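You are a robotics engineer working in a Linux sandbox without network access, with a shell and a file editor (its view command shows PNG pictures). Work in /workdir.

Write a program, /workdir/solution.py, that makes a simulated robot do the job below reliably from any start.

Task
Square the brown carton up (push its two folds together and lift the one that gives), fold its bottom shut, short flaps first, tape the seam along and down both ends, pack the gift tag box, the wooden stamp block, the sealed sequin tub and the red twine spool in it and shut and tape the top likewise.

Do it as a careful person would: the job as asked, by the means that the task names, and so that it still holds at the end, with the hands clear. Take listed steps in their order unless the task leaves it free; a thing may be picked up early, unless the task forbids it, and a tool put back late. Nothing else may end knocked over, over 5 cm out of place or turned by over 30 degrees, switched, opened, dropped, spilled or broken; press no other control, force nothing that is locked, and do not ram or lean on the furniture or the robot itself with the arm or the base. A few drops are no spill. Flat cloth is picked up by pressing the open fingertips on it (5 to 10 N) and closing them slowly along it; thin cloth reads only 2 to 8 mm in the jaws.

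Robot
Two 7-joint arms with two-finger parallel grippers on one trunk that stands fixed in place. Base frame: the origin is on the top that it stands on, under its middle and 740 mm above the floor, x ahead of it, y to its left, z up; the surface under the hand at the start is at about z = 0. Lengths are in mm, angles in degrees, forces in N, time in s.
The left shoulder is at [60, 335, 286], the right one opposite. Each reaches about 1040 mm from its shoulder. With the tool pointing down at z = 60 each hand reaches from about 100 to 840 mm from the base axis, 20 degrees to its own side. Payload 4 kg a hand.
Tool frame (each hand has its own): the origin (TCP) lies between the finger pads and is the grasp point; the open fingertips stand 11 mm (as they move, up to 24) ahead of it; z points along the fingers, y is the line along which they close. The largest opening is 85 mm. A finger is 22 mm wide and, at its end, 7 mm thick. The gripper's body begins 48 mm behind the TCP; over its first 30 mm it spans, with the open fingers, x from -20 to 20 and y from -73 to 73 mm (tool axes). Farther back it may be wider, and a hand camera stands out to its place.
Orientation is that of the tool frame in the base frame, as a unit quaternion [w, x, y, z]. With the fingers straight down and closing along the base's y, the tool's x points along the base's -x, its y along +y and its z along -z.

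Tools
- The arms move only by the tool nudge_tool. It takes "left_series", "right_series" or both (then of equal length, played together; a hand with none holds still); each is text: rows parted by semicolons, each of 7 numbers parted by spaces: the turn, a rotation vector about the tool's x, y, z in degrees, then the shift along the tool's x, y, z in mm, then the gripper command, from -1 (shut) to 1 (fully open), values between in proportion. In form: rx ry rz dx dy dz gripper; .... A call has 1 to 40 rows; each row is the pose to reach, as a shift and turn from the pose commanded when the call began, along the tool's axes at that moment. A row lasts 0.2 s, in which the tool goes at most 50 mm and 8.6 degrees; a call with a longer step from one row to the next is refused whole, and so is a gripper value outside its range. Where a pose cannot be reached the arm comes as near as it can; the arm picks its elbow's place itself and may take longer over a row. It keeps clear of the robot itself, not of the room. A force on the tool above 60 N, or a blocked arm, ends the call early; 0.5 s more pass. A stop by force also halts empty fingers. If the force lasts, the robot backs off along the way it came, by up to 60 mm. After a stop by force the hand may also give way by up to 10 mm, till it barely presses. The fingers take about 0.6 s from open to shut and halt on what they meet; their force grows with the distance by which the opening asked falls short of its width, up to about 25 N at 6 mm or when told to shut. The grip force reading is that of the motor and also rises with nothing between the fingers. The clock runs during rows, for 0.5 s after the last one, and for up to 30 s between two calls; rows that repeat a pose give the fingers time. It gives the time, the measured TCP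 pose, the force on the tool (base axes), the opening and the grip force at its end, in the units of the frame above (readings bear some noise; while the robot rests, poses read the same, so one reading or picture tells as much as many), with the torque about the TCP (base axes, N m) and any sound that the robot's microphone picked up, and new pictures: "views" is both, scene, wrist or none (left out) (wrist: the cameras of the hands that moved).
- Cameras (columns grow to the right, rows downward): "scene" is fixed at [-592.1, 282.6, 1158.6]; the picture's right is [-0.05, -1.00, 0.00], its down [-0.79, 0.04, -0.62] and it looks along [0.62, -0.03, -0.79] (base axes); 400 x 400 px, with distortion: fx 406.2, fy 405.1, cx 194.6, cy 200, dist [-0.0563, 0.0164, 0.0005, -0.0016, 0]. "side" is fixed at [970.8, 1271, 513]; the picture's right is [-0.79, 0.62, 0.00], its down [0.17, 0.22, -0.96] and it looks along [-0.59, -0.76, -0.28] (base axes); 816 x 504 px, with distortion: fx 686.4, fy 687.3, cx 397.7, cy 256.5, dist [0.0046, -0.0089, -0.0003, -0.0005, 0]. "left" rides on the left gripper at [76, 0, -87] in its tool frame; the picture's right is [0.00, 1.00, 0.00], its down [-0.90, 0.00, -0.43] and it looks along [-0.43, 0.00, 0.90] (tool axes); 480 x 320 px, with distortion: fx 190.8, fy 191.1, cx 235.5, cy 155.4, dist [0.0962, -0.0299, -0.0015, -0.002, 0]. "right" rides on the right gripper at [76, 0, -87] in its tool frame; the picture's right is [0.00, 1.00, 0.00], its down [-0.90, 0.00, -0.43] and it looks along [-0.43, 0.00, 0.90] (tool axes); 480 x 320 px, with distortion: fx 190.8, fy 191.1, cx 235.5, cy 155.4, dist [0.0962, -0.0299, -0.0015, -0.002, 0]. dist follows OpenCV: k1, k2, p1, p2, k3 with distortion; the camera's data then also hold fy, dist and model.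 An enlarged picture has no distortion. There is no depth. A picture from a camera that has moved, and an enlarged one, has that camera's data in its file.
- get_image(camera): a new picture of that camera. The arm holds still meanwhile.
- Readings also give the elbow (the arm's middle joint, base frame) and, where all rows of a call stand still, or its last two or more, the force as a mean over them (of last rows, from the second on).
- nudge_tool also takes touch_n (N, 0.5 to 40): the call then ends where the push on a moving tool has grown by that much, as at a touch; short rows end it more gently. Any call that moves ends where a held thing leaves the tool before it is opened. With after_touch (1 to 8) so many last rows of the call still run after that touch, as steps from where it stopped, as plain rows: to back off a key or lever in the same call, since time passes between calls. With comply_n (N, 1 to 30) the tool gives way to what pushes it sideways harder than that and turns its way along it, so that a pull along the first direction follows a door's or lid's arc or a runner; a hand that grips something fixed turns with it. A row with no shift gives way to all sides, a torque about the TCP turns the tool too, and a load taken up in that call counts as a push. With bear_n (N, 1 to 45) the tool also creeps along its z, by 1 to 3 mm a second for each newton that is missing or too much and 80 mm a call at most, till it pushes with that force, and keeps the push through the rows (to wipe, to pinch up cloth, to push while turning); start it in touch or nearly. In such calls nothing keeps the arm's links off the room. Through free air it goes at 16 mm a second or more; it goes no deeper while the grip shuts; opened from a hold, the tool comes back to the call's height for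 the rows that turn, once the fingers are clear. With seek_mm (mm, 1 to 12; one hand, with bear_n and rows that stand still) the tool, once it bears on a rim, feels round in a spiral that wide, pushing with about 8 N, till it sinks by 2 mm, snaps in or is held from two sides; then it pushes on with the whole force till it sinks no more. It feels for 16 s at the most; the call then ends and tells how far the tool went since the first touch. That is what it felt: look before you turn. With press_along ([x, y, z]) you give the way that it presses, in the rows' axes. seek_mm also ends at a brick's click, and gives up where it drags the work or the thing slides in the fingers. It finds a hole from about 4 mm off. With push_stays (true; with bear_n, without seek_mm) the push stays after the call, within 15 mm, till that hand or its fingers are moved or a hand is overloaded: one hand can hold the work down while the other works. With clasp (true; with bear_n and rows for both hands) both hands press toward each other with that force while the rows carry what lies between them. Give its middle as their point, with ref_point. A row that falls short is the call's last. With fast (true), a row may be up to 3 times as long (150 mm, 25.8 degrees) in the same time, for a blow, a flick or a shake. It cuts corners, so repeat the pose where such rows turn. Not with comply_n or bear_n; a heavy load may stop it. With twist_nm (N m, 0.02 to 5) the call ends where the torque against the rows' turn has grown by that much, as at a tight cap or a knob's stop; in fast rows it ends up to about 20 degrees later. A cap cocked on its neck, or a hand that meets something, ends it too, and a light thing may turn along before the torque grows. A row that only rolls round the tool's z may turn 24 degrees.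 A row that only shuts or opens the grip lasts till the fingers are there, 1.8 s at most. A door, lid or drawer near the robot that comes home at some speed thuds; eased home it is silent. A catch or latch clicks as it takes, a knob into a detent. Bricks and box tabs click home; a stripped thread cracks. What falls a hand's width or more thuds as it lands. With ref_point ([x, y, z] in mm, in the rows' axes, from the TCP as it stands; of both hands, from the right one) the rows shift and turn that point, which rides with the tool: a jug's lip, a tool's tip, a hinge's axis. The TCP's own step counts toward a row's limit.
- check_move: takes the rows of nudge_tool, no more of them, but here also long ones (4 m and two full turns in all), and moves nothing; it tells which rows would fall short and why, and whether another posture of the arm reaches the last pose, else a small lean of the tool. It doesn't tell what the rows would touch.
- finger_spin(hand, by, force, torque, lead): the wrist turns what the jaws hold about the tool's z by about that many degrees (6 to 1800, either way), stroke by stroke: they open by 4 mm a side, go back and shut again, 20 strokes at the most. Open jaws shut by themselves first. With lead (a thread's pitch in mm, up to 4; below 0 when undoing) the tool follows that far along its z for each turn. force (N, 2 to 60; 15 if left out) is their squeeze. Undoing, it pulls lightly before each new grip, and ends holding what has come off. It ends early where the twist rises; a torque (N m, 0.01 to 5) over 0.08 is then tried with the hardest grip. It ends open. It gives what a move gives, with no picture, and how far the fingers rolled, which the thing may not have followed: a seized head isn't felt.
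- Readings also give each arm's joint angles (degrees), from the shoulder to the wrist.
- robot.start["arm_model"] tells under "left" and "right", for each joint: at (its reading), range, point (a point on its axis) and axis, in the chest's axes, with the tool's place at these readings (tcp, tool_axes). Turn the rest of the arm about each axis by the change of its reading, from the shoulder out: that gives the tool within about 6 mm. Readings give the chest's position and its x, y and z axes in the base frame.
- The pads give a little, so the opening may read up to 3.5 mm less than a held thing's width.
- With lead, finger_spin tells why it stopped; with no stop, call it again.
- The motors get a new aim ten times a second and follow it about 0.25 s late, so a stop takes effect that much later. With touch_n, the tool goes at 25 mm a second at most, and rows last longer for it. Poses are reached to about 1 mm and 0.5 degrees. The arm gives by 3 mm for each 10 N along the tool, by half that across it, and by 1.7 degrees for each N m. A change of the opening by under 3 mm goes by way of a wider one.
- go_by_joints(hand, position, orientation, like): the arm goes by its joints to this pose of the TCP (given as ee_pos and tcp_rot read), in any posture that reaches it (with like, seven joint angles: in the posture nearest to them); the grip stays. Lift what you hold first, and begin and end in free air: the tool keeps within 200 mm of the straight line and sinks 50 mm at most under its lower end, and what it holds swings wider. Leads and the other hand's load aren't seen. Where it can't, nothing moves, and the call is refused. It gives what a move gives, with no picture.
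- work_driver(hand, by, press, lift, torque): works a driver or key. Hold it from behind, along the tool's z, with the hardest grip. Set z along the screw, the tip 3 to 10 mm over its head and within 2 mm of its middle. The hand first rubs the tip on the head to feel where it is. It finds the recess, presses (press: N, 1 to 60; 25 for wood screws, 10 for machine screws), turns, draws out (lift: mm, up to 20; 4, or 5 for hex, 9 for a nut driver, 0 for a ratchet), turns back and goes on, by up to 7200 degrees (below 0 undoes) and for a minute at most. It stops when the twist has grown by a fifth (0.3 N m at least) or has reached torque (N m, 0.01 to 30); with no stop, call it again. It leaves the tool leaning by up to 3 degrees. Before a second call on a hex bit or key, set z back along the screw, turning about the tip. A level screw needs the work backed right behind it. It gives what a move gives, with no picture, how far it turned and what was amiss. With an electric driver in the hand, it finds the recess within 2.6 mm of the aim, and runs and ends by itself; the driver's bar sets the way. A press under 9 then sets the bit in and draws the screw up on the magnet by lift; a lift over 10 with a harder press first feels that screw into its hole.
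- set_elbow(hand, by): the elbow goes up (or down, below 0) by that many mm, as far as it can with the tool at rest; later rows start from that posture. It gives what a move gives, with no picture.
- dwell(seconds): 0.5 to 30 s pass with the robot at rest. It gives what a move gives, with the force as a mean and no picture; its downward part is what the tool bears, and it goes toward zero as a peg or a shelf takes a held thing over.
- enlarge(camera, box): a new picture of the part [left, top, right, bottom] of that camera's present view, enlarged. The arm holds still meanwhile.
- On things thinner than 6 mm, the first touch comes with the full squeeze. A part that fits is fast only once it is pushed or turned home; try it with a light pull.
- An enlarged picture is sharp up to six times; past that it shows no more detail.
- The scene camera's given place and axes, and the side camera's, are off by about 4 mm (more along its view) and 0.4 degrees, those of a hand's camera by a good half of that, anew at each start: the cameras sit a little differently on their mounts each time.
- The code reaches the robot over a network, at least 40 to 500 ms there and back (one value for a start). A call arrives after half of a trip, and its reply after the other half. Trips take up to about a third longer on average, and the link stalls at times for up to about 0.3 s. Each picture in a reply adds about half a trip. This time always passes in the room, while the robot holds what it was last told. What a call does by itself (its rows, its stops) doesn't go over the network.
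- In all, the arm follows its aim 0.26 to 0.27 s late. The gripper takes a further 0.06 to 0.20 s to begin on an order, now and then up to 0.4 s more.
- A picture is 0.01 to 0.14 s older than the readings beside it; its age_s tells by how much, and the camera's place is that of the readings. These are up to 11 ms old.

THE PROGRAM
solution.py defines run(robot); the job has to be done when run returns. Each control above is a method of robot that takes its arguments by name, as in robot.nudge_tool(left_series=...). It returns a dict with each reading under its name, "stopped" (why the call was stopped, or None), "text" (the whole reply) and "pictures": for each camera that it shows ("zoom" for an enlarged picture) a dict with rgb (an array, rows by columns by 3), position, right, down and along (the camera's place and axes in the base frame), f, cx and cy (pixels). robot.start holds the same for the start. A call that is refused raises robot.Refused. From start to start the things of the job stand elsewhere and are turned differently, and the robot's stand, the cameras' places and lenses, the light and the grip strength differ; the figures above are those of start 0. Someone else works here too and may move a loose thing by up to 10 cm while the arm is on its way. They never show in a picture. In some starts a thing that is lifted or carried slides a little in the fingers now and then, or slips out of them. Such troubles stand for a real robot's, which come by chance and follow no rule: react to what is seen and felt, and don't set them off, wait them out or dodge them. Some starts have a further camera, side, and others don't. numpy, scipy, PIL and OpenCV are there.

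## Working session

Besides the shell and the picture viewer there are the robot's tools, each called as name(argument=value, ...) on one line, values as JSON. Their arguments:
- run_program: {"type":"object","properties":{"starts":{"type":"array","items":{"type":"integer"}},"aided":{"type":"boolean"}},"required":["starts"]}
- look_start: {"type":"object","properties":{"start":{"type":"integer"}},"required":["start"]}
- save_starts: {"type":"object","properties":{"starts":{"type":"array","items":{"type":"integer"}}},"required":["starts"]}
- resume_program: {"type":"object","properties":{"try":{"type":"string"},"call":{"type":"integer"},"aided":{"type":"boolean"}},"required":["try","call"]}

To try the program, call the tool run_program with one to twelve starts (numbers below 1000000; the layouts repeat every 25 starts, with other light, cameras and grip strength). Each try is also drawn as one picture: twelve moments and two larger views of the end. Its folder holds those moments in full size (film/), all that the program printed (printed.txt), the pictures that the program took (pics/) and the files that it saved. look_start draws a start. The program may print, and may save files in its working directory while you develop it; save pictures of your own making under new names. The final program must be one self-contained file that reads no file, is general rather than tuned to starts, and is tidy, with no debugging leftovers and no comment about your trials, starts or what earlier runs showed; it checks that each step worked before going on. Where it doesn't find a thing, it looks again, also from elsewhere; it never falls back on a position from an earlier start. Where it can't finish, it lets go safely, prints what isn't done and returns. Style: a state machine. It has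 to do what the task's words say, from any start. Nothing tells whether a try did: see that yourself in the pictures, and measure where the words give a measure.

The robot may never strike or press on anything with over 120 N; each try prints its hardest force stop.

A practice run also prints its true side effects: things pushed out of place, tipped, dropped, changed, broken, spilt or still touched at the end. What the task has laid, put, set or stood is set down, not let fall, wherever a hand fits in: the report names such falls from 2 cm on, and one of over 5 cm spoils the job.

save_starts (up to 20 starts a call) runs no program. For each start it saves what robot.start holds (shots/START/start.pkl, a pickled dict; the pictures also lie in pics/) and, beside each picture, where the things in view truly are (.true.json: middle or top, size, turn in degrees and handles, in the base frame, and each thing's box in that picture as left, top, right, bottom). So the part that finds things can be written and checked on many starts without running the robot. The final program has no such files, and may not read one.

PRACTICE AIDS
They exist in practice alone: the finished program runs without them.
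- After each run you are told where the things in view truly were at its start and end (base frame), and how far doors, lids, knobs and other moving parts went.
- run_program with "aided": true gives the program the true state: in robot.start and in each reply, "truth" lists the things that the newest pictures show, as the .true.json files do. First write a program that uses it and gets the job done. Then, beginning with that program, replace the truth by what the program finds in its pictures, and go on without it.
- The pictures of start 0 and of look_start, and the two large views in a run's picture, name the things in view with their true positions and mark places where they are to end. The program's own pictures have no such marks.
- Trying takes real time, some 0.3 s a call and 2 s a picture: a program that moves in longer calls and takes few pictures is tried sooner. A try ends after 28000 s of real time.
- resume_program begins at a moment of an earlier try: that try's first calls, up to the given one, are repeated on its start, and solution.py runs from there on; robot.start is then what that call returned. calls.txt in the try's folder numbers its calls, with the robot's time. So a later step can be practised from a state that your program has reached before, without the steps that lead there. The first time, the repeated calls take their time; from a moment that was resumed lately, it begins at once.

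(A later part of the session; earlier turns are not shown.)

```bash
cd /workdir; ls; wc -l src/*.py dev/*.py
```

```text
__pycache__
dev
pics
runs
shots
solution.py
src
start0
   185 src/a_geom.py
   188 src/b_arm.py
   213 src/c_rig.py
    93 src/d_things.py
   344 src/e_vision.py
   219 src/f_moves.py
   871 src/g_job.py
    17 dev/build.py
    56 dev/dry.py
    16 dev/e1.py
    24 dev/e2.py
    11 dev/e3.py
     9 dev/ed.py
    18 dev/geo.py
     9 dev/hex.py
     1 dev/hex_start.py
    17 dev/layouts.py
   360 dev/lib.py
   127 dev/lib0.py
   184 dev/lib1.py
    49 dev/lib2.py
    40 dev/mock.py
    14 dev/mont.py
    77 dev/off.py
   119 dev/overlay.py
    22 dev/plan.py
     6 dev/t.py
    10 dev/tab.py
    41 dev/vis.py
    30 dev/x1.py
    25 dev/x2.py
    17 dev/x3.py
    14 dev/x4.py
    22 dev/x5.py
    17 dev/x6.py
  3465 total
```

```bash
cd /workdir; cat src/a_geom.py src/b_arm.py
```

```text
"""Squares a flat carton up, shuts and tapes its bottom, packs four things in it and shuts and tapes its top.

The job is a state machine (class Job). Each state looks first, acts, checks what came of it and names the
next state. Lengths are in mm, angles in degrees, forces in N; places are in the robot's base frame.
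"""
import collections
import itertools
import math
import re

import cv2
import numpy as np
from scipy.spatial.transform import Rotation


class Trouble(Exception):
    """A step did not go as it should."""


class NoWay(Trouble):
    """An arm cannot get to where it is wanted, and has not moved."""


# ---------------------------------------------------------------------------------------------- geometry

UP = np.array([0.0, 0.0, 1.0])
norm = np.linalg.norm


def vec(*values):
    return np.array(values, float)


def unit(v):
    return np.asarray(v, float) / norm(v)


def sin(degrees):
    return math.sin(math.radians(degrees))


def cos(degrees):
    return math.cos(math.radians(degrees))


def wrap(degrees, period=360):
    return (degrees + period / 2) % period - period / 2


def heading(degrees):
    return vec(cos(degrees), sin(degrees), 0)


def bearing(v):
    return math.degrees(math.atan2(v[1], v[0]))


def rot(axis, degrees):
    return Rotation.from_rotvec(unit(axis) * degrees, degrees=True).as_matrix()


def turn_between(a, b):
    """The rotation vector, in a's axes, that takes orientation a to b."""
    return Rotation.from_matrix(a.T @ b).as_rotvec(degrees=True)


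def axes(z, x):
    """The orientation with this z axis whose x axis is nearest to x."""
    z = unit(z)
    x = unit(x - z * (x @ z))
    return np.column_stack([x, np.cross(z, x), z])


def leaning(toward, angle, camera=None):
    """Fingers down, the hand leaning toward a level direction, its camera on that side or on the one given."""
    return axes(-UP * cos(angle) - toward * sin(angle), toward if camera is None else camera)


def step_count(a, b, mm, deg):
    return max(1, math.ceil(max(norm(b[0] - a[0]) / mm, norm(turn_between(a[1], b[1])) / deg)))


def steps(a, b, count):
    """So many even steps from pose a, which is left out, to pose b."""
    turn = turn_between(a[1], b[1])
    return [(a[0] + (b[0] - a[0]) * t, a[1] @ Rotation.from_rotvec(turn * t, degrees=True).as_matrix())
            for t in np.arange(1, count + 1) / count]


def track(poses):
    """The poses with steps between them."""
    return [poses[0]] + [step for a, b in zip(poses, poses[1:]) for step in steps(a, b, step_count(a, b, 45, 15))]


def sweep(first, last, step=6):
    return np.linspace(first, last, int(abs(last - first) / step) + 2)


def shifted(pose, by):
    return (pose[0] + by, *pose[1:])


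class Spot:
    """A place on the bench with a heading; x points along the heading and y to its left."""

    def __init__(self, centre, yaw):
        self.centre = vec(centre[0], centre[1], 0)
        self.yaw = float(yaw)
        self.x, self.y = heading(yaw), heading(yaw + 90)
        self.axes = np.column_stack([self.x, self.y, UP])

    def at(self, x=0.0, y=0.0, z=0.0):
        return self.centre + self.x * x + self.y * y + UP * z

    def place(self, points):
        return self.centre + np.asarray(points, float) @ self.axes.T

    def local(self, points):
        return (points - self.centre) @ self.axes

    def moved(self, x=0.0, y=0.0, turn=0.0):
        return Spot(self.at(x, y), self.yaw + turn)

    def near(self, other, mm, deg=360):
        return norm(self.centre - other.centre) <= mm and abs(wrap(self.yaw - other.yaw)) <= deg

    def toward(self, other, share):
        return Spot(self.centre + (other.centre - self.centre) * share, self.yaw + wrap(other.yaw - self.yaw) * share)

    def along_with(self, before, rider):
        """Where a rider comes to lie when its carrier moves from before to here."""
        return Spot(self.place(before.local(rider.centre)), rider.yaw + self.yaw - before.yaw)

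    def outline(self, xs, ys):
        return self.place([[xs[0], ys[0], 0], [xs[1], ys[0], 0], [xs[1], ys[1], 0], [xs[0], ys[1], 0]])[:, :2]

    def block(self, xs, ys, zs, name):
        middle = self.at(np.mean(xs), np.mean(ys), np.mean(zs))
        return Block(middle, vec(np.ptp(xs), np.ptp(ys), np.ptp(zs)) / 2, self.axes, name)


class Block:
    def __init__(self, centre, half, orientation, name):
        self.centre, self.half, self.orientation, self.name = centre, half, orientation, name

    def distance(self, points):
        beyond = np.abs((points - self.centre) @ self.orientation) - self.half
        return norm(np.maximum(beyond, 0), axis=-1) + np.minimum(beyond.max(-1), 0)


class Rod:
    def __init__(self, a, b, radius, name):
        self.a, self.span, self.radius, self.name = vec(*a), vec(*b) - a, radius, name

    def distance(self, points):
        offset = points - self.a
        along = np.clip(offset @ self.span / (self.span @ self.span), 0, 1)
        return norm(offset - along[..., None] * self.span, axis=-1) - self.radius


class Balls:
    def __init__(self, centres, radii, name):
        self.centres, self.radii, self.name = centres, radii, name

    def distance(self, points):
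        square = (points ** 2).sum(-1)[..., None] - 2 * points @ self.centres.T + (self.centres ** 2).sum(-1)
        return (np.sqrt(np.maximum(square, 0)) - self.radii).min(-1)


def disc(centre, radius):
    return np.array([centre[:2] + heading(angle)[:2] * radius for angle in range(0, 360, 30)])


def hull(points):
    return cv2.convexHull(np.asarray(points, np.float32))[:, 0].astype(float)


def apart(a, b):
    """The gap between two convex outlines; below 0 where they overlap."""
    edges = np.r_[a - np.roll(a, 1, 0), b - np.roll(b, 1, 0)]
    normals = edges[:, ::-1] * [1, -1] / norm(edges, axis=1, keepdims=True)
    a, b = a @ normals.T, b @ normals.T
    return np.maximum(a.min(0) - b.max(0), b.min(0) - a.max(0)).max()


# ---------------------------------------------------------------------------------------------- the robot's shape

# Balls that wrap an arm: from joint, to joint, share of the way, axis of the offset, offset, radius.
ARM_BALLS = [(1, 3, 0, 1, 32, 52), (1, 3, 0, 1, -32, 52), (1, 3, .2, 1, 22, 46), (1, 3, .2, 1, -22, 46),
             (1, 3, .38, 1, 0, 50), (1, 3, .52, 1, 0, 46), (1, 3, .66, 1, 0, 50), (1, 3, .82, 3, 20, 44),
             (1, 3, .82, 3, -20, 44), (1, 3, 1, 3, 30, 50), (1, 3, 1, 3, -30, 50), (3, 5, .25, 3, 18, 42),
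             (3, 5, .25, 3, -18, 42), (3, 5, .45, 3, 0, 42), (3, 5, .62, 3, 0, 40), (3, 5, .8, 5, 0, 50),
             (3, 5, 1, 5, 27, 42), (3, 5, 1, 5, -27, 42), (5, 6, .35, 5, 0, 52), (5, 6, .7, 5, 0, 40)]
ARM_MIX = np.array([np.eye(7)[a] * (1 - t) + np.eye(7)[b] * t for a, b, t, _, _, _ in ARM_BALLS])
ARM_SIDE = np.array([np.eye(7)[axis] * offset for _, _, _, axis, offset, _ in ARM_BALLS])
ARM_RADII = vec(*[ball[5] for ball in ARM_BALLS])
# Balls that wrap a hand without its fingers: x, y, z in the tool frame, radius.
HAND_BALLS = vec([0, 0, -140, 42], [0, 0, -100, 40], [0, 0, -70, 24], [76, 0, -92, 24], [45, 0, -110, 18],
                 [-42, 0, -100, 22], [58, 30, -160, 22], [58, -30, -160, 22])
HAND_CAMERA = vec(76, 0, -87)
OPEN, SHUT = 85.0, 0.0
GIVE = vec(.65, .65, .3)                # how far a hand that points down gives, in mm for each N
TRUNK = [Rod([-12, 0, 110], [-159, 0, 729], 24, 'mast'), Rod([-159, 0, 760], [-120, 0, 870], 75, 'head'),
         Block(vec(-15, 0, 105), vec(92, 28, 20), np.eye(3), 'bracket'), Rod([0, 0, 0], [0, 0, 50], 48, 'foot')]


def tip_reach(opening):
    """How far the fingertips stand ahead of the TCP."""
    return 24 - 13 * (opening / OPEN) ** 2


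def hand_balls(opening):
    half, tip = opening / 2, tip_reach(opening)
    finger = [(half + 4, tip - 9, 9), (half + 6, tip - 28, 12), (half * .7 + 20, tip - 55, 20), (half * .4 + 28, -80, 22)]
    return np.r_[HAND_BALLS, [[0, side * y, z, radius] for side in (1, -1) for y, z, radius in finger]]


def hand_room(pose, opening, solids):
    """The gap between the hand at that pose and the nearest of the solids."""
    balls = hand_balls(opening)
    centres = pose[0] + balls[:, :3] @ pose[1].T
    return min(((solid.distance(centres) - balls[:, 3]).min() for solid in solids), default=math.inf)


def fingertips_at(point, orientation, opening=SHUT, normal=None):
    """The pose with the middle of the fingertips at point, or with their edge on the plane through it."""
    position = point - orientation[:, 2] * tip_reach(opening)
    if normal is not None:
        across = np.abs(normal @ orientation)
        position = position + normal * (across[0] * 11 + across[1] * (opening / 2 + 7))
    return position, orientation, opening


class Chain:
    """The kinematics of one arm. Its methods take a batch of postures."""

    def __init__(self, start, name):
        model, chest = start['arm_model'][name], vec(*start['chest position'])
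        self.zero, self.limits = vec(*model['at']), vec(*model['range'])
        self.points, self.tcp = vec(*model['point']) + chest, vec(*model['tcp']) + chest
        self.axes = np.array([unit(axis) for axis in model['axis']])
        self.tool = Rotation.from_matrix(vec(*model['tool_axes']).T).as_matrix()
        self.cross = np.array([np.cross(np.eye(3), axis) for axis in self.axes])
        self.base = self.points[0] * [1, 1, 0]
        self.pedestal = Rod(self.base, self.base + UP * 230, 52, 'pedestal')

    def forward(self, q):
        """The tool's position and orientation, and the joints' points and axes."""
        angle = np.radians(np.atleast_2d(q) - self.zero)[..., None, None]
        turns = np.eye(3) + np.sin(angle) * self.cross + (1 - np.cos(angle)) * (self.cross @ self.cross)
        count = len(turns)
        turn, shift = np.broadcast_to(np.eye(3), (count, 3, 3)), np.zeros((count, 3))
        points, joint_axes = np.empty((count, 7, 3)), np.empty((count, 7, 3))
        for i in range(7):
            points[:, i], joint_axes[:, i] = turn @ self.points[i] + shift, turn @ self.axes[i]
            turn = turn @ turns[:, i]
            shift = points[:, i] - turn @ self.points[i]
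        return turn @ self.tcp + shift, turn @ self.tool, points, joint_axes

    def follow(self, pose, q, rounds):
        """The postures that reach the pose with the least change, as rows do, and whether each got there."""
        q = np.atleast_2d(q).copy()
        for _ in range(rounds):
            position, orientation, points, joint_axes = self.forward(q)
            turn = Rotation.from_matrix(pose[1] @ orientation.transpose(0, 2, 1)).as_rotvec()
            error = np.c_[(pose[0] - position) / 300, turn]
            there = np.abs(error).max(1) < 3e-3
            if there.all():
                break
            rates = np.concatenate([np.cross(joint_axes, position[:, None] - points) / 300, joint_axes], 2)
            weights = np.linalg.solve(rates.transpose(0, 2, 1) @ rates + 1e-3 * np.eye(6), error[..., None])
            change = np.degrees(rates @ weights)[..., 0]
            q += change * 30 / np.maximum(np.abs(change).max(1, keepdims=True), 30)
        return q, there

    def slack(self, q):
        """How far the joints are from their limits. The elbow's angle, which no posture changes, counts fourfold."""
        return (np.minimum(q - self.limits[:, 0], self.limits[:, 1] - q) * [1, 1, 1, 4, 1, 1, 1]).min(-1)

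    def postures(self, pose):
        """A spread of postures that reach the pose."""
        def mirrored(q, i):
            other = q.copy()
            other[:, i:i + 3] = q[:, i:i + 3] * [1, -1, 1] + [180, 0, 180]
            return other

        seeds = np.random.default_rng(0).uniform(*self.limits.T, (48, 7)) * .8
        q, there = self.follow(pose, seeds, 22)
        q = q[there]
        q = np.where(q[:, 3:4] < 0, mirrored(q, 2), q)
        q = np.r_[q, mirrored(q, 0)]
        q = wrap(np.r_[q, mirrored(q, 4)])
        q = q[self.slack(q) > 2]
        return self.follow(pose, q, 4)[0] if len(q) else q

    def balls(self, q, tool):
        position, orientation, points, joint_axes = self.forward(q)
        hand = tool[:, :3] @ orientation.transpose(0, 2, 1) + position[:, None]
        return np.concatenate([ARM_MIX @ points + ARM_SIDE @ joint_axes, hand], 1), np.r_[ARM_RADII, tool[:, 3]]

    def swept(self, q, poses, tool):
        """The room that the arm takes up while it follows the poses from that posture."""
        postures = [q := self.follow(pose, q, 6)[0][0] for pose in track(poses)]
        centres, radii = self.balls(np.array(postures), tool)
        return Balls(centres.reshape(-1, 3), np.tile(radii, len(postures)), 'later')

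    def gaps(self, q, tool, obstacles):
        """For each obstacle, and last for the arm itself, the gap to each ball in each posture."""
        centres, radii = self.balls(q, tool)
        gaps = [obstacle.distance(centres) - radii + 1e3 * (np.arange(len(radii)) < 2) for obstacle in obstacles]
        own = np.full(centres.shape[:2], 1e3)
        own[:, 15:] = self.pedestal.distance(centres[:, 15:]) - radii[15:]
        to_upper_arm = (norm(centres[:, 18:, None] - centres[:, None, :7], axis=-1) - radii[:7]).min(-1)
        own[:, 18:] = np.minimum(own[:, 18:], to_upper_arm - radii[18:])
        return np.array(gaps + [own])

    def clearance(self, q, tool, obstacles):
        return self.gaps(q, tool, obstacles).min((0, 2))


def joint_path(first, last, free, limits, attempts, rng):
    """Postures joined by free straight moves that lead from first to last, or None."""
    def free_share(a, b):
        count = int(np.abs(b - a).max() / 3) + 1
        shares = np.arange(1, count + 1) / count
        good = free(a + (b - a) * shares[:, None])
        return 1.0 if good.all() else max(0.0, shares[good.argmin()] - 2 / count)

    def grow(tree, toward, most):
        nearest = int(norm(np.array([node for node, _ in tree]) - toward, axis=1).argmin())
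        node = tree[nearest][0]
        toward = node + (toward - node) * min(1, most / max(norm(toward - node), 1e-9))
        share = free_share(node, toward)
        if share > 0:
            tree.append((node + (toward - node) * share, nearest))
        return share

    def back_to_root(tree):
        index, nodes = len(tree) - 1, []
        while index >= 0:
            node, index = tree[index]
            nodes.append(node)
        return nodes

    def shortened(path):
        for _ in range(60):
            i, j = sorted(rng.choice(len(path) - 1, 2, replace=False))
            a, b = (path[k] + (path[k + 1] - path[k]) * rng.uniform() for k in (i, j))
            if rng.uniform() < .5:
                if free_share(a, b) == 1:
                    path = path[:i + 1] + [a, b] + path[j + 1:]
            else:
                middle = path[j] / 2 + (path[j - 1] + path[j + 1]) / 4
                if free_share(path[j - 1], middle) == 1 and free_share(middle, path[j + 1]) == 1:
                    path[j] = middle
        kept = [0]
        while kept[-1] < len(path) - 1:
            i = kept[-1]
            kept.append(next(j for j in range(len(path) - 1, i, -1) if j == i + 1 or free_share(path[i], path[j]) == 1))
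        return [path[i] for i in kept]

    if free_share(first, last) == 1:
        return [first, last]
    trees = [(first, -1)], [(last, -1)]
    for attempt in range(attempts):
        near_line = np.clip(first + (last - first) * rng.uniform() + rng.normal(0, 30, 7), *limits.T)
        sample = rng.uniform(*limits.T) if attempt % 8 < 2 else near_line
        one, other = trees[attempt % 2], trees[1 - attempt % 2]
        if grow(one, sample, 60) > 0 and grow(other, one[-1][0], 1e3) == 1:
            return shortened(back_to_root(trees[0])[::-1] + back_to_root(trees[1])[1:])
    return None
```

```bash
cd /workdir; cat src/c_rig.py src/d_things.py
```

```text
# ---------------------------------------------------------------------------------------------- moving the arms

class Hand:
    """One arm and its gripper: what was last read, what was last asked for and what it carries."""

    def __init__(self, name, start):
        self.name, self.chain, self.eye = name, Chain(start, name), Eye()
        self.load, self.weight = None, 0.0
        self.read(start)
        self.pose, self.opening = self.measured, min(self.width, OPEN)
        if name in start['pictures']:
            self.eye.sight(start['pictures'][name], self.measured, self.width)

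    def read(self, reply):
        w, x, y, z = reply[self.name + '_tcp_rot']
        self.measured = vec(*reply[self.name + '_ee_pos']), Rotation.from_quat([x, y, z, w]).as_matrix()
        self.force = vec(*reply[self.name + '_contact_force']) + UP * self.weight
        self.width = reply[self.name + '_width']
        self.q = vec(*reply[self.name + '_joint angles'])

    def shape(self, opening=None):
        balls = hand_balls(self.width if opening is None else opening)
        return balls if self.load is None else np.r_[balls, self.load]

    def usual(self, q):
        """Which postures lie on the one side of the wrist or shoulder that this arm works on."""
        return q[:, 5] > -5 if self.name == 'left' else (q[:, 1] < 0) & (q[:, 2] < 0)


class Rig:
    """Both arms, moved by absolute poses. A pose is (position, orientation) or (position, orientation, opening)."""

    def __init__(self, robot):
        self.robot = robot
        self.left, self.right = Hand('left', robot.start), Hand('right', robot.start)
        self.scenery = {}
        self.heard = []
        self.rng = np.random.default_rng(0)

    def call(self, control, **arguments):
        try:
            reply = getattr(self.robot, control)(**arguments)
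        except self.robot.Refused as refusal:
            raise Trouble(f'{control} was refused: {refusal}') from None
        if 'left_ee_pos' in reply:
            self.left.read(reply)
            self.right.read(reply)
        for sounds in re.findall(r'heard: (.*)', reply['text']):
            self.heard += re.findall(r'[a-z]+', sounds)
        return reply

    def wait(self, seconds):
        self.call('dwell', seconds=seconds)

    def sight(self, hand):
        picture = self.call('get_image', camera=hand.name)['pictures'][hand.name]
        return hand.eye.sight(picture, hand.measured, hand.width)

    def move(self, paths, mm=45, deg=8, **options):
        """Takes each hand through its poses, in step and along straight lines. Tells whether a touch ended it."""
        while True:
            rows = self.rows(paths, mm, deg)
            total = len(next(iter(rows.values())))
            done, touched = self.play({hand: series[:40] for hand, series in rows.items()}, options)
            if touched or done == total:
                return touched
            paths = {hand: series[done:] for hand, series in rows.items()}

    def go(self, hand, *poses, **options):
        return self.move({hand: poses}, **options)

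    def grip(self, hand, opening):
        self.go(hand, (*hand.pose, opening), (*hand.pose, opening))

    def elbow_to(self, hand, height):
        self.call('set_elbow', hand=hand.name, by=float(height - hand.chain.forward(hand.q)[2][0, 3, 2]))

    @staticmethod
    def rows(paths, mm, deg):
        rows = {hand: [(*hand.pose, hand.opening)] for hand in paths}
        for poses in zip(*paths.values()):
            count = max(step_count(rows[hand][-1], pose, mm + 1e-6, deg + 1e-6) for hand, pose in zip(paths, poses))
            for series, pose in zip(rows.values(), poses):
                opening = pose[2] if len(pose) > 2 else series[-1][2]
                series += [(*step, opening) for step in steps(series[-1], pose, count)]
        return {hand: series[1:] for hand, series in rows.items()}

    def play(self, rows, options):
        """One call of the arms. Gives the number of rows that are done and whether a touch ended it."""
        def text(hand, row):
            position, orientation = hand.pose
            numbers = *turn_between(orientation, row[1]), *(row[0] - position) @ orientation, row[2] / OPEN * 2 - 1
            return ' '.join(f'{number:.3f}' for number in numbers)

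        series = {hand.name + '_series': ';'.join(text(hand, row) for row in rows[hand]) for hand in rows}
        reply = self.call('nudge_tool', **series, **options)
        stop, done = reply['stopped'] or '', len(next(iter(rows.values())))
        stop_row = re.search(r'stopped in row (\d+)', stop)
        if stop_row:
            done = min(done, int(stop_row[1]))
        short = any(float(mm) > 6 or float(deg) > 4
                    for mm, deg in re.findall(r'short by ([\d.]+) mm and ([\d.]+) deg', reply['text']))
        for hand in rows:
            *pose, hand.opening = rows[hand][done - 1]
            hand.pose = hand.measured if stop or short or norm(hand.force) < 2 else tuple(pose)
            if 'bear_n' in options and not stop:
                hand.pose = shifted(hand.measured, -GIVE * hand.force)
        if stop:
            self.left.pose, self.right.pose = self.left.measured, self.right.measured
        if 'held thing left' in stop:
            if any(hand.load is not None and hand.name + ' hand' in stop for hand in rows):
                raise Trouble('the load slipped out of the fingers')
        elif stop and 'as much as was asked' not in stop:
            raise Trouble(stop.split(';')[0])
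        if short:
            raise Trouble('a pose is out of reach')
        return done, 'as much as was asked' in stop

    def other(self, hand):
        return self.right if hand is self.left else self.left

    def obstacles(self, hand, ignoring=()):
        other = self.other(hand)
        centres, radii = other.chain.balls(other.q, other.shape())
        solids = [*TRUNK, other.chain.pedestal, Balls(centres[0], radii, 'other arm'), *sum(self.scenery.values(), [])]
        return [solid for solid in solids if solid.name not in ignoring]

    def rate(self, hand, poses, ignoring=(), shape=None, like=None, later=()):
        """Postures at the first pose, best first, each with the room that it keeps while it follows the rest."""
        chain, obstacles = hand.chain, [*self.obstacles(hand, ('bench', *ignoring)), *later]
        if shape is None:
            shape = hand.shape(max((pose[2] for pose in poses if len(pose) > 2), default=None))
        q, there = chain.follow(poses[0], hand.q if like is None else like, 20)
        spread = chain.postures(poses[0]) if like is None else q[:0]
        first = q = np.r_[spread[hand.usual(spread)], q[there]]
        room = np.full(len(q), 50.0)
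        for pose in track(poses):
            if not len(q):
                break
            q, there = chain.follow(pose, q, 5)
            room = np.minimum.reduce([room, chain.clearance(q, shape, obstacles), chain.slack(q) * 2.5])
            alive = there & (room > -30)
            q, first, room = q[alive], first[alive], room[alive]
        order = np.argsort(.08 * norm(first - hand.q, axis=1) - room)
        return [(first[i], room[i]) for i in order]

    def best(self, hand, choices, enough=20, least=-15, **options):
        """The number of the first list of poses that leaves enough room, else of the one that leaves most."""
        most, found = least, None
        for number, poses in enumerate(choices):
            room = max((room for _, room in self.rate(hand, poses, **options)), default=-math.inf)
            if room >= enough:
                return number
            if room > most:
                most, found = room, number
        return found

    def choose(self, hand, choices, **options):
        number = self.best(hand, choices, **options)
        if number is None:
            raise NoWay(f'the {hand.name} hand cannot get there')
        return choices[number]

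    def travel(self, hand, poses, **options):
        """Takes the hand round all obstacles to the first pose, in a posture that suits the poses after it."""
        chain, obstacles, goals = hand.chain, self.obstacles(hand), []
        opening = poses[0][2] if len(poses[0]) > 2 else hand.opening
        shape = np.r_[hand.shape(), hand_balls(opening)[len(HAND_BALLS):]]
        rated = self.rate(hand, poses, **options)
        least = np.clip(max((room for _, room in rated), default=0) - 10, -12, 20)
        for goal, room in rated:
            if room >= least and all(np.abs(goal - other).max() > 25 for other in goals):
                goals.append(goal)
        extra = vec(*[10 * (solid.name == 'other arm') for solid in obstacles], 0)
        for (most, attempts), goal in itertools.product(((22, 400), (14, 1000), (10, 4000)), goals[:4]):
            margins = np.minimum(most + extra, chain.gaps(np.array([hand.q, goal]), shape, obstacles).min((1, 2)) - 1)

            def spare(q):
                return (chain.gaps(q, shape, obstacles).min(2).T - margins).min(1)

            path = joint_path(hand.q, goal, lambda q: (spare(q) > 0) & (chain.forward(q)[0][:, 2] < 680),
                              chain.limits * .97, attempts, self.rng)
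            if path:
                return self.trace(hand, path, (*poses[0][:2], opening), lambda q: spare(q)[0] > -6)
        raise NoWay(f'no free way for the {hand.name} arm')

    def trace(self, hand, path, goal, safe):
        """Follows a path of postures by rows, and sets the elbow right wherever the rows would let it stray."""
        chain = hand.chain
        postures = np.concatenate([np.linspace(a, b, int(np.abs(b - a).max()) + 2)[1:] for a, b in zip(path, path[1:])])
        poses = [(*pose, goal[2]) for pose in zip(*chain.forward(postures)[:2])][:-1] + [goal]
        marks, last = [], hand.pose
        for i, pose in enumerate(poses):
            if i + 1 == len(poses) or step_count(last, poses[i + 1], 46, 8) > 1 or i - ([0] + marks)[-1] > 12:
                marks.append(i)
                last = pose
        while marks:
            q, count = hand.q, 0
            for i in marks:
                q, there = chain.follow(poses[i], q, 6)
                stray = np.abs(q - postures[i]).max()
                if count and (not there[0] or stray > 30 or stray > 5 and (chain.slack(q)[0] < 4 or not safe(q))):
                    break
                count += 1
            self.go(hand, *[poses[i] for i in marks[:count]], mm=49, deg=8.5)
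            i, marks = marks[count - 1], marks[count:]
            if np.abs(hand.q - postures[i]).max() > 6:
                x, y, z, w = Rotation.from_matrix(poses[i][1]).as_quat().tolist()
                self.call('go_by_joints', hand=hand.name, position=poses[i][0].tolist(), orientation=[w, x, y, z],
                          like=postures[i].tolist())
                hand.pose = hand.measured


# ---------------------------------------------------------------------------------------------- the things
# Bench, leaflet and carton share one convention: x runs along the bench toward the left arm, y toward its front.

BENCH = (-1280, 0), (-775, 0)           # from the left end of its front edge
BENCH_PARTS = (-250, -200), (-640, -220), (-1020, -170), (-250, -520), (-1020, -480)
LEAFLET, LEAFLET_SLOPE = ((-210, 210), (-96, 96)), 60
TRAY = (-100, 100), (-140, 140)
TRAY_RIM, TRAY_FLOOR = 10, 4
FLAT = (-260, 110), (-125.5, 125.5)     # from the middle of the wall that stays on the bench
LONG_WALL, SHORT_WALL, FLAP = 220, 150, 75
HALF_LENGTH, HALF_WIDTH = 112, 77       # from the carton's middle to the hinges of its flaps
SHORT_HINGE, LONG_HINGE, LID = 48, 52, 52   # heights over the middle of the walls
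OPEN_END = 127
# For each way that the carton stands: the height of its walls' middle, and how far it reaches in y and z.
STANCES = {'tube': (78, (-OPEN_END, OPEN_END), 158), 'bottom up': (OPEN_END, (-79, 79), 2 * OPEN_END),
           'on its side': (78, (-LID, OPEN_END), 158), 'upright': (LID, (-79, 79), LID + OPEN_END)}
SHUTTING = {'bottom up': 'bottom', 'upright': 'top'}
FLAP_RESTS = (0, 81), (0, 81), (0, 53, 90), (0, 53, 90)     # as made, folded and sprung back, taped down
STANDING = (-HALF_LENGTH - 3, HALF_LENGTH + 3), (-HALF_WIDTH - 2, HALF_WIDTH + 2)
FLOOR = 8

# The tape gun's frame: the origin is on the handle, x points to the nose and z up as it lies.
GUN, GUN_HEIGHT = ((-55, 252), (-47, 82)), 29
GUN_BALLS = vec([-40, 0, 0, 20], [-10, 0, 0, 20], [190, -10, 0, 35], [235, -28, 0, 32],
                *[[133 + 26 * cos(angle), 27 + 26 * sin(angle), 0, 33] for angle in range(0, 360, 72)])
ROLLER, ROLLER_RADIUS = vec(238, -33, 0), 11
HANDLE = 21
GUN_GRIP = vec(30, 0, 2), leaning(vec(-1, 0, 0), 50, camera=vec(1, 0, 0))
GUN_IN_HAND = np.c_[(GUN_BALLS[:, :3] - GUN_GRIP[0]) @ GUN_GRIP[1], GUN_BALLS[:, 3]]
GUN_WEIGHT = 4.3


class Item:
    """A thing to pack: its size and looks, its place along the carton and what it stands on there, and how it is held.

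    The hand leans by `lean` toward the carton's middle and grips at `hold`: so far along its length and so high.
    """

    def __init__(self, name, size, colour, round_, place, support, lean, hold):
        self.name, self.size, self.colour, self.round = name, size, colour, round_
        self.place, self.support, self.lean, self.hold = place, support, lean, vec(hold[0], 0, hold[1])
        self.symmetry = 0 if round_ else 90 if size[0] == size[1] else 180

    def grip(self, spot, base):
        """The pose of the hand that holds it when it stands at that spot and height."""
        return spot.place(self.hold) + UP * base, leaning(spot.x, self.lean)

    def in_hand(self):
        """Balls that wrap it, in the frame of the hand that holds it."""
        length, width, height = self.size
        centres = vec(*[(x, 0, height / 2) for x in ((width - length) / 2, (length - width) / 2)]) - self.hold
        return np.c_[centres @ leaning(vec(1, 0, 0), self.lean), [36, 36]]


ITEMS = [Item('gift tag box', (110, 54, 32), 'teal', False, 50, 0, 15, (15, 31)),
         Item('wooden stamp block', (52, 52, 24), 'wood', False, 58, 32, 15, (0, 25)),
         Item('sealed sequin tub', (44, 44, 50), 'pink', True, -82, 0, 21, (0, 38)),
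         Item('red twine spool', (45, 45, 60), 'red', True, -32, 0, 10, (0, 44))]

STEPS = {'square': 'squaring the carton up', 'bottom': 'shutting and taping its bottom',
         **{item.name: f'packing the {item.name}' for item in ITEMS},
         'top': 'shutting and taping its top', 'tidy': 'putting the tape gun and the tray back'}


def room_solids(bench):
    (end, _), (back, _) = BENCH
    return [bench.block((end, 1000), (back, 0), (-200, 0), 'bench'),
            bench.block((end - 500, 1000), (back - 500, back), (-800, 2000), 'wall'),
            bench.block((end - 500, end + 5), (back, 2000), (-800, 2000), 'wall'),
            bench.block((end, 50), (back, back + 250), (730, 1100), 'shelf')]


def leaflet_solids(leaflet):
    foot, top = leaflet.at(y=96), leaflet.at(y=96 - 306 * cos(LEAFLET_SLOPE), z=306 * sin(LEAFLET_SLOPE))
    board = Block((foot + top) / 2, vec(210, 4, norm(top - foot) / 2), axes(top - foot, leaflet.x), 'leaflet')
    return [board, leaflet.block((-135, 135), (-96, 26), (0, 120), 'leaflet'),
            leaflet.block(*LEAFLET, (0, 3), 'leaflet')]


def carton_solids(carton, stance):
    _, ys, top = STANCES[stance]
    return [carton.block((-HALF_LENGTH - 3, HALF_LENGTH + 3), ys, (0, top), 'carton')]


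def item_solids(item, spot):
    length, width, height = item.size
    return [spot.block((-length / 2, length / 2), (-width / 2, width / 2), (0, TRAY_FLOOR + height), item.name)]


def gun_solids(gun):
    return [Balls(gun.place(GUN_BALLS[:, :3]) + UP * GUN_HEIGHT, GUN_BALLS[:, 3], 'gun')]
```

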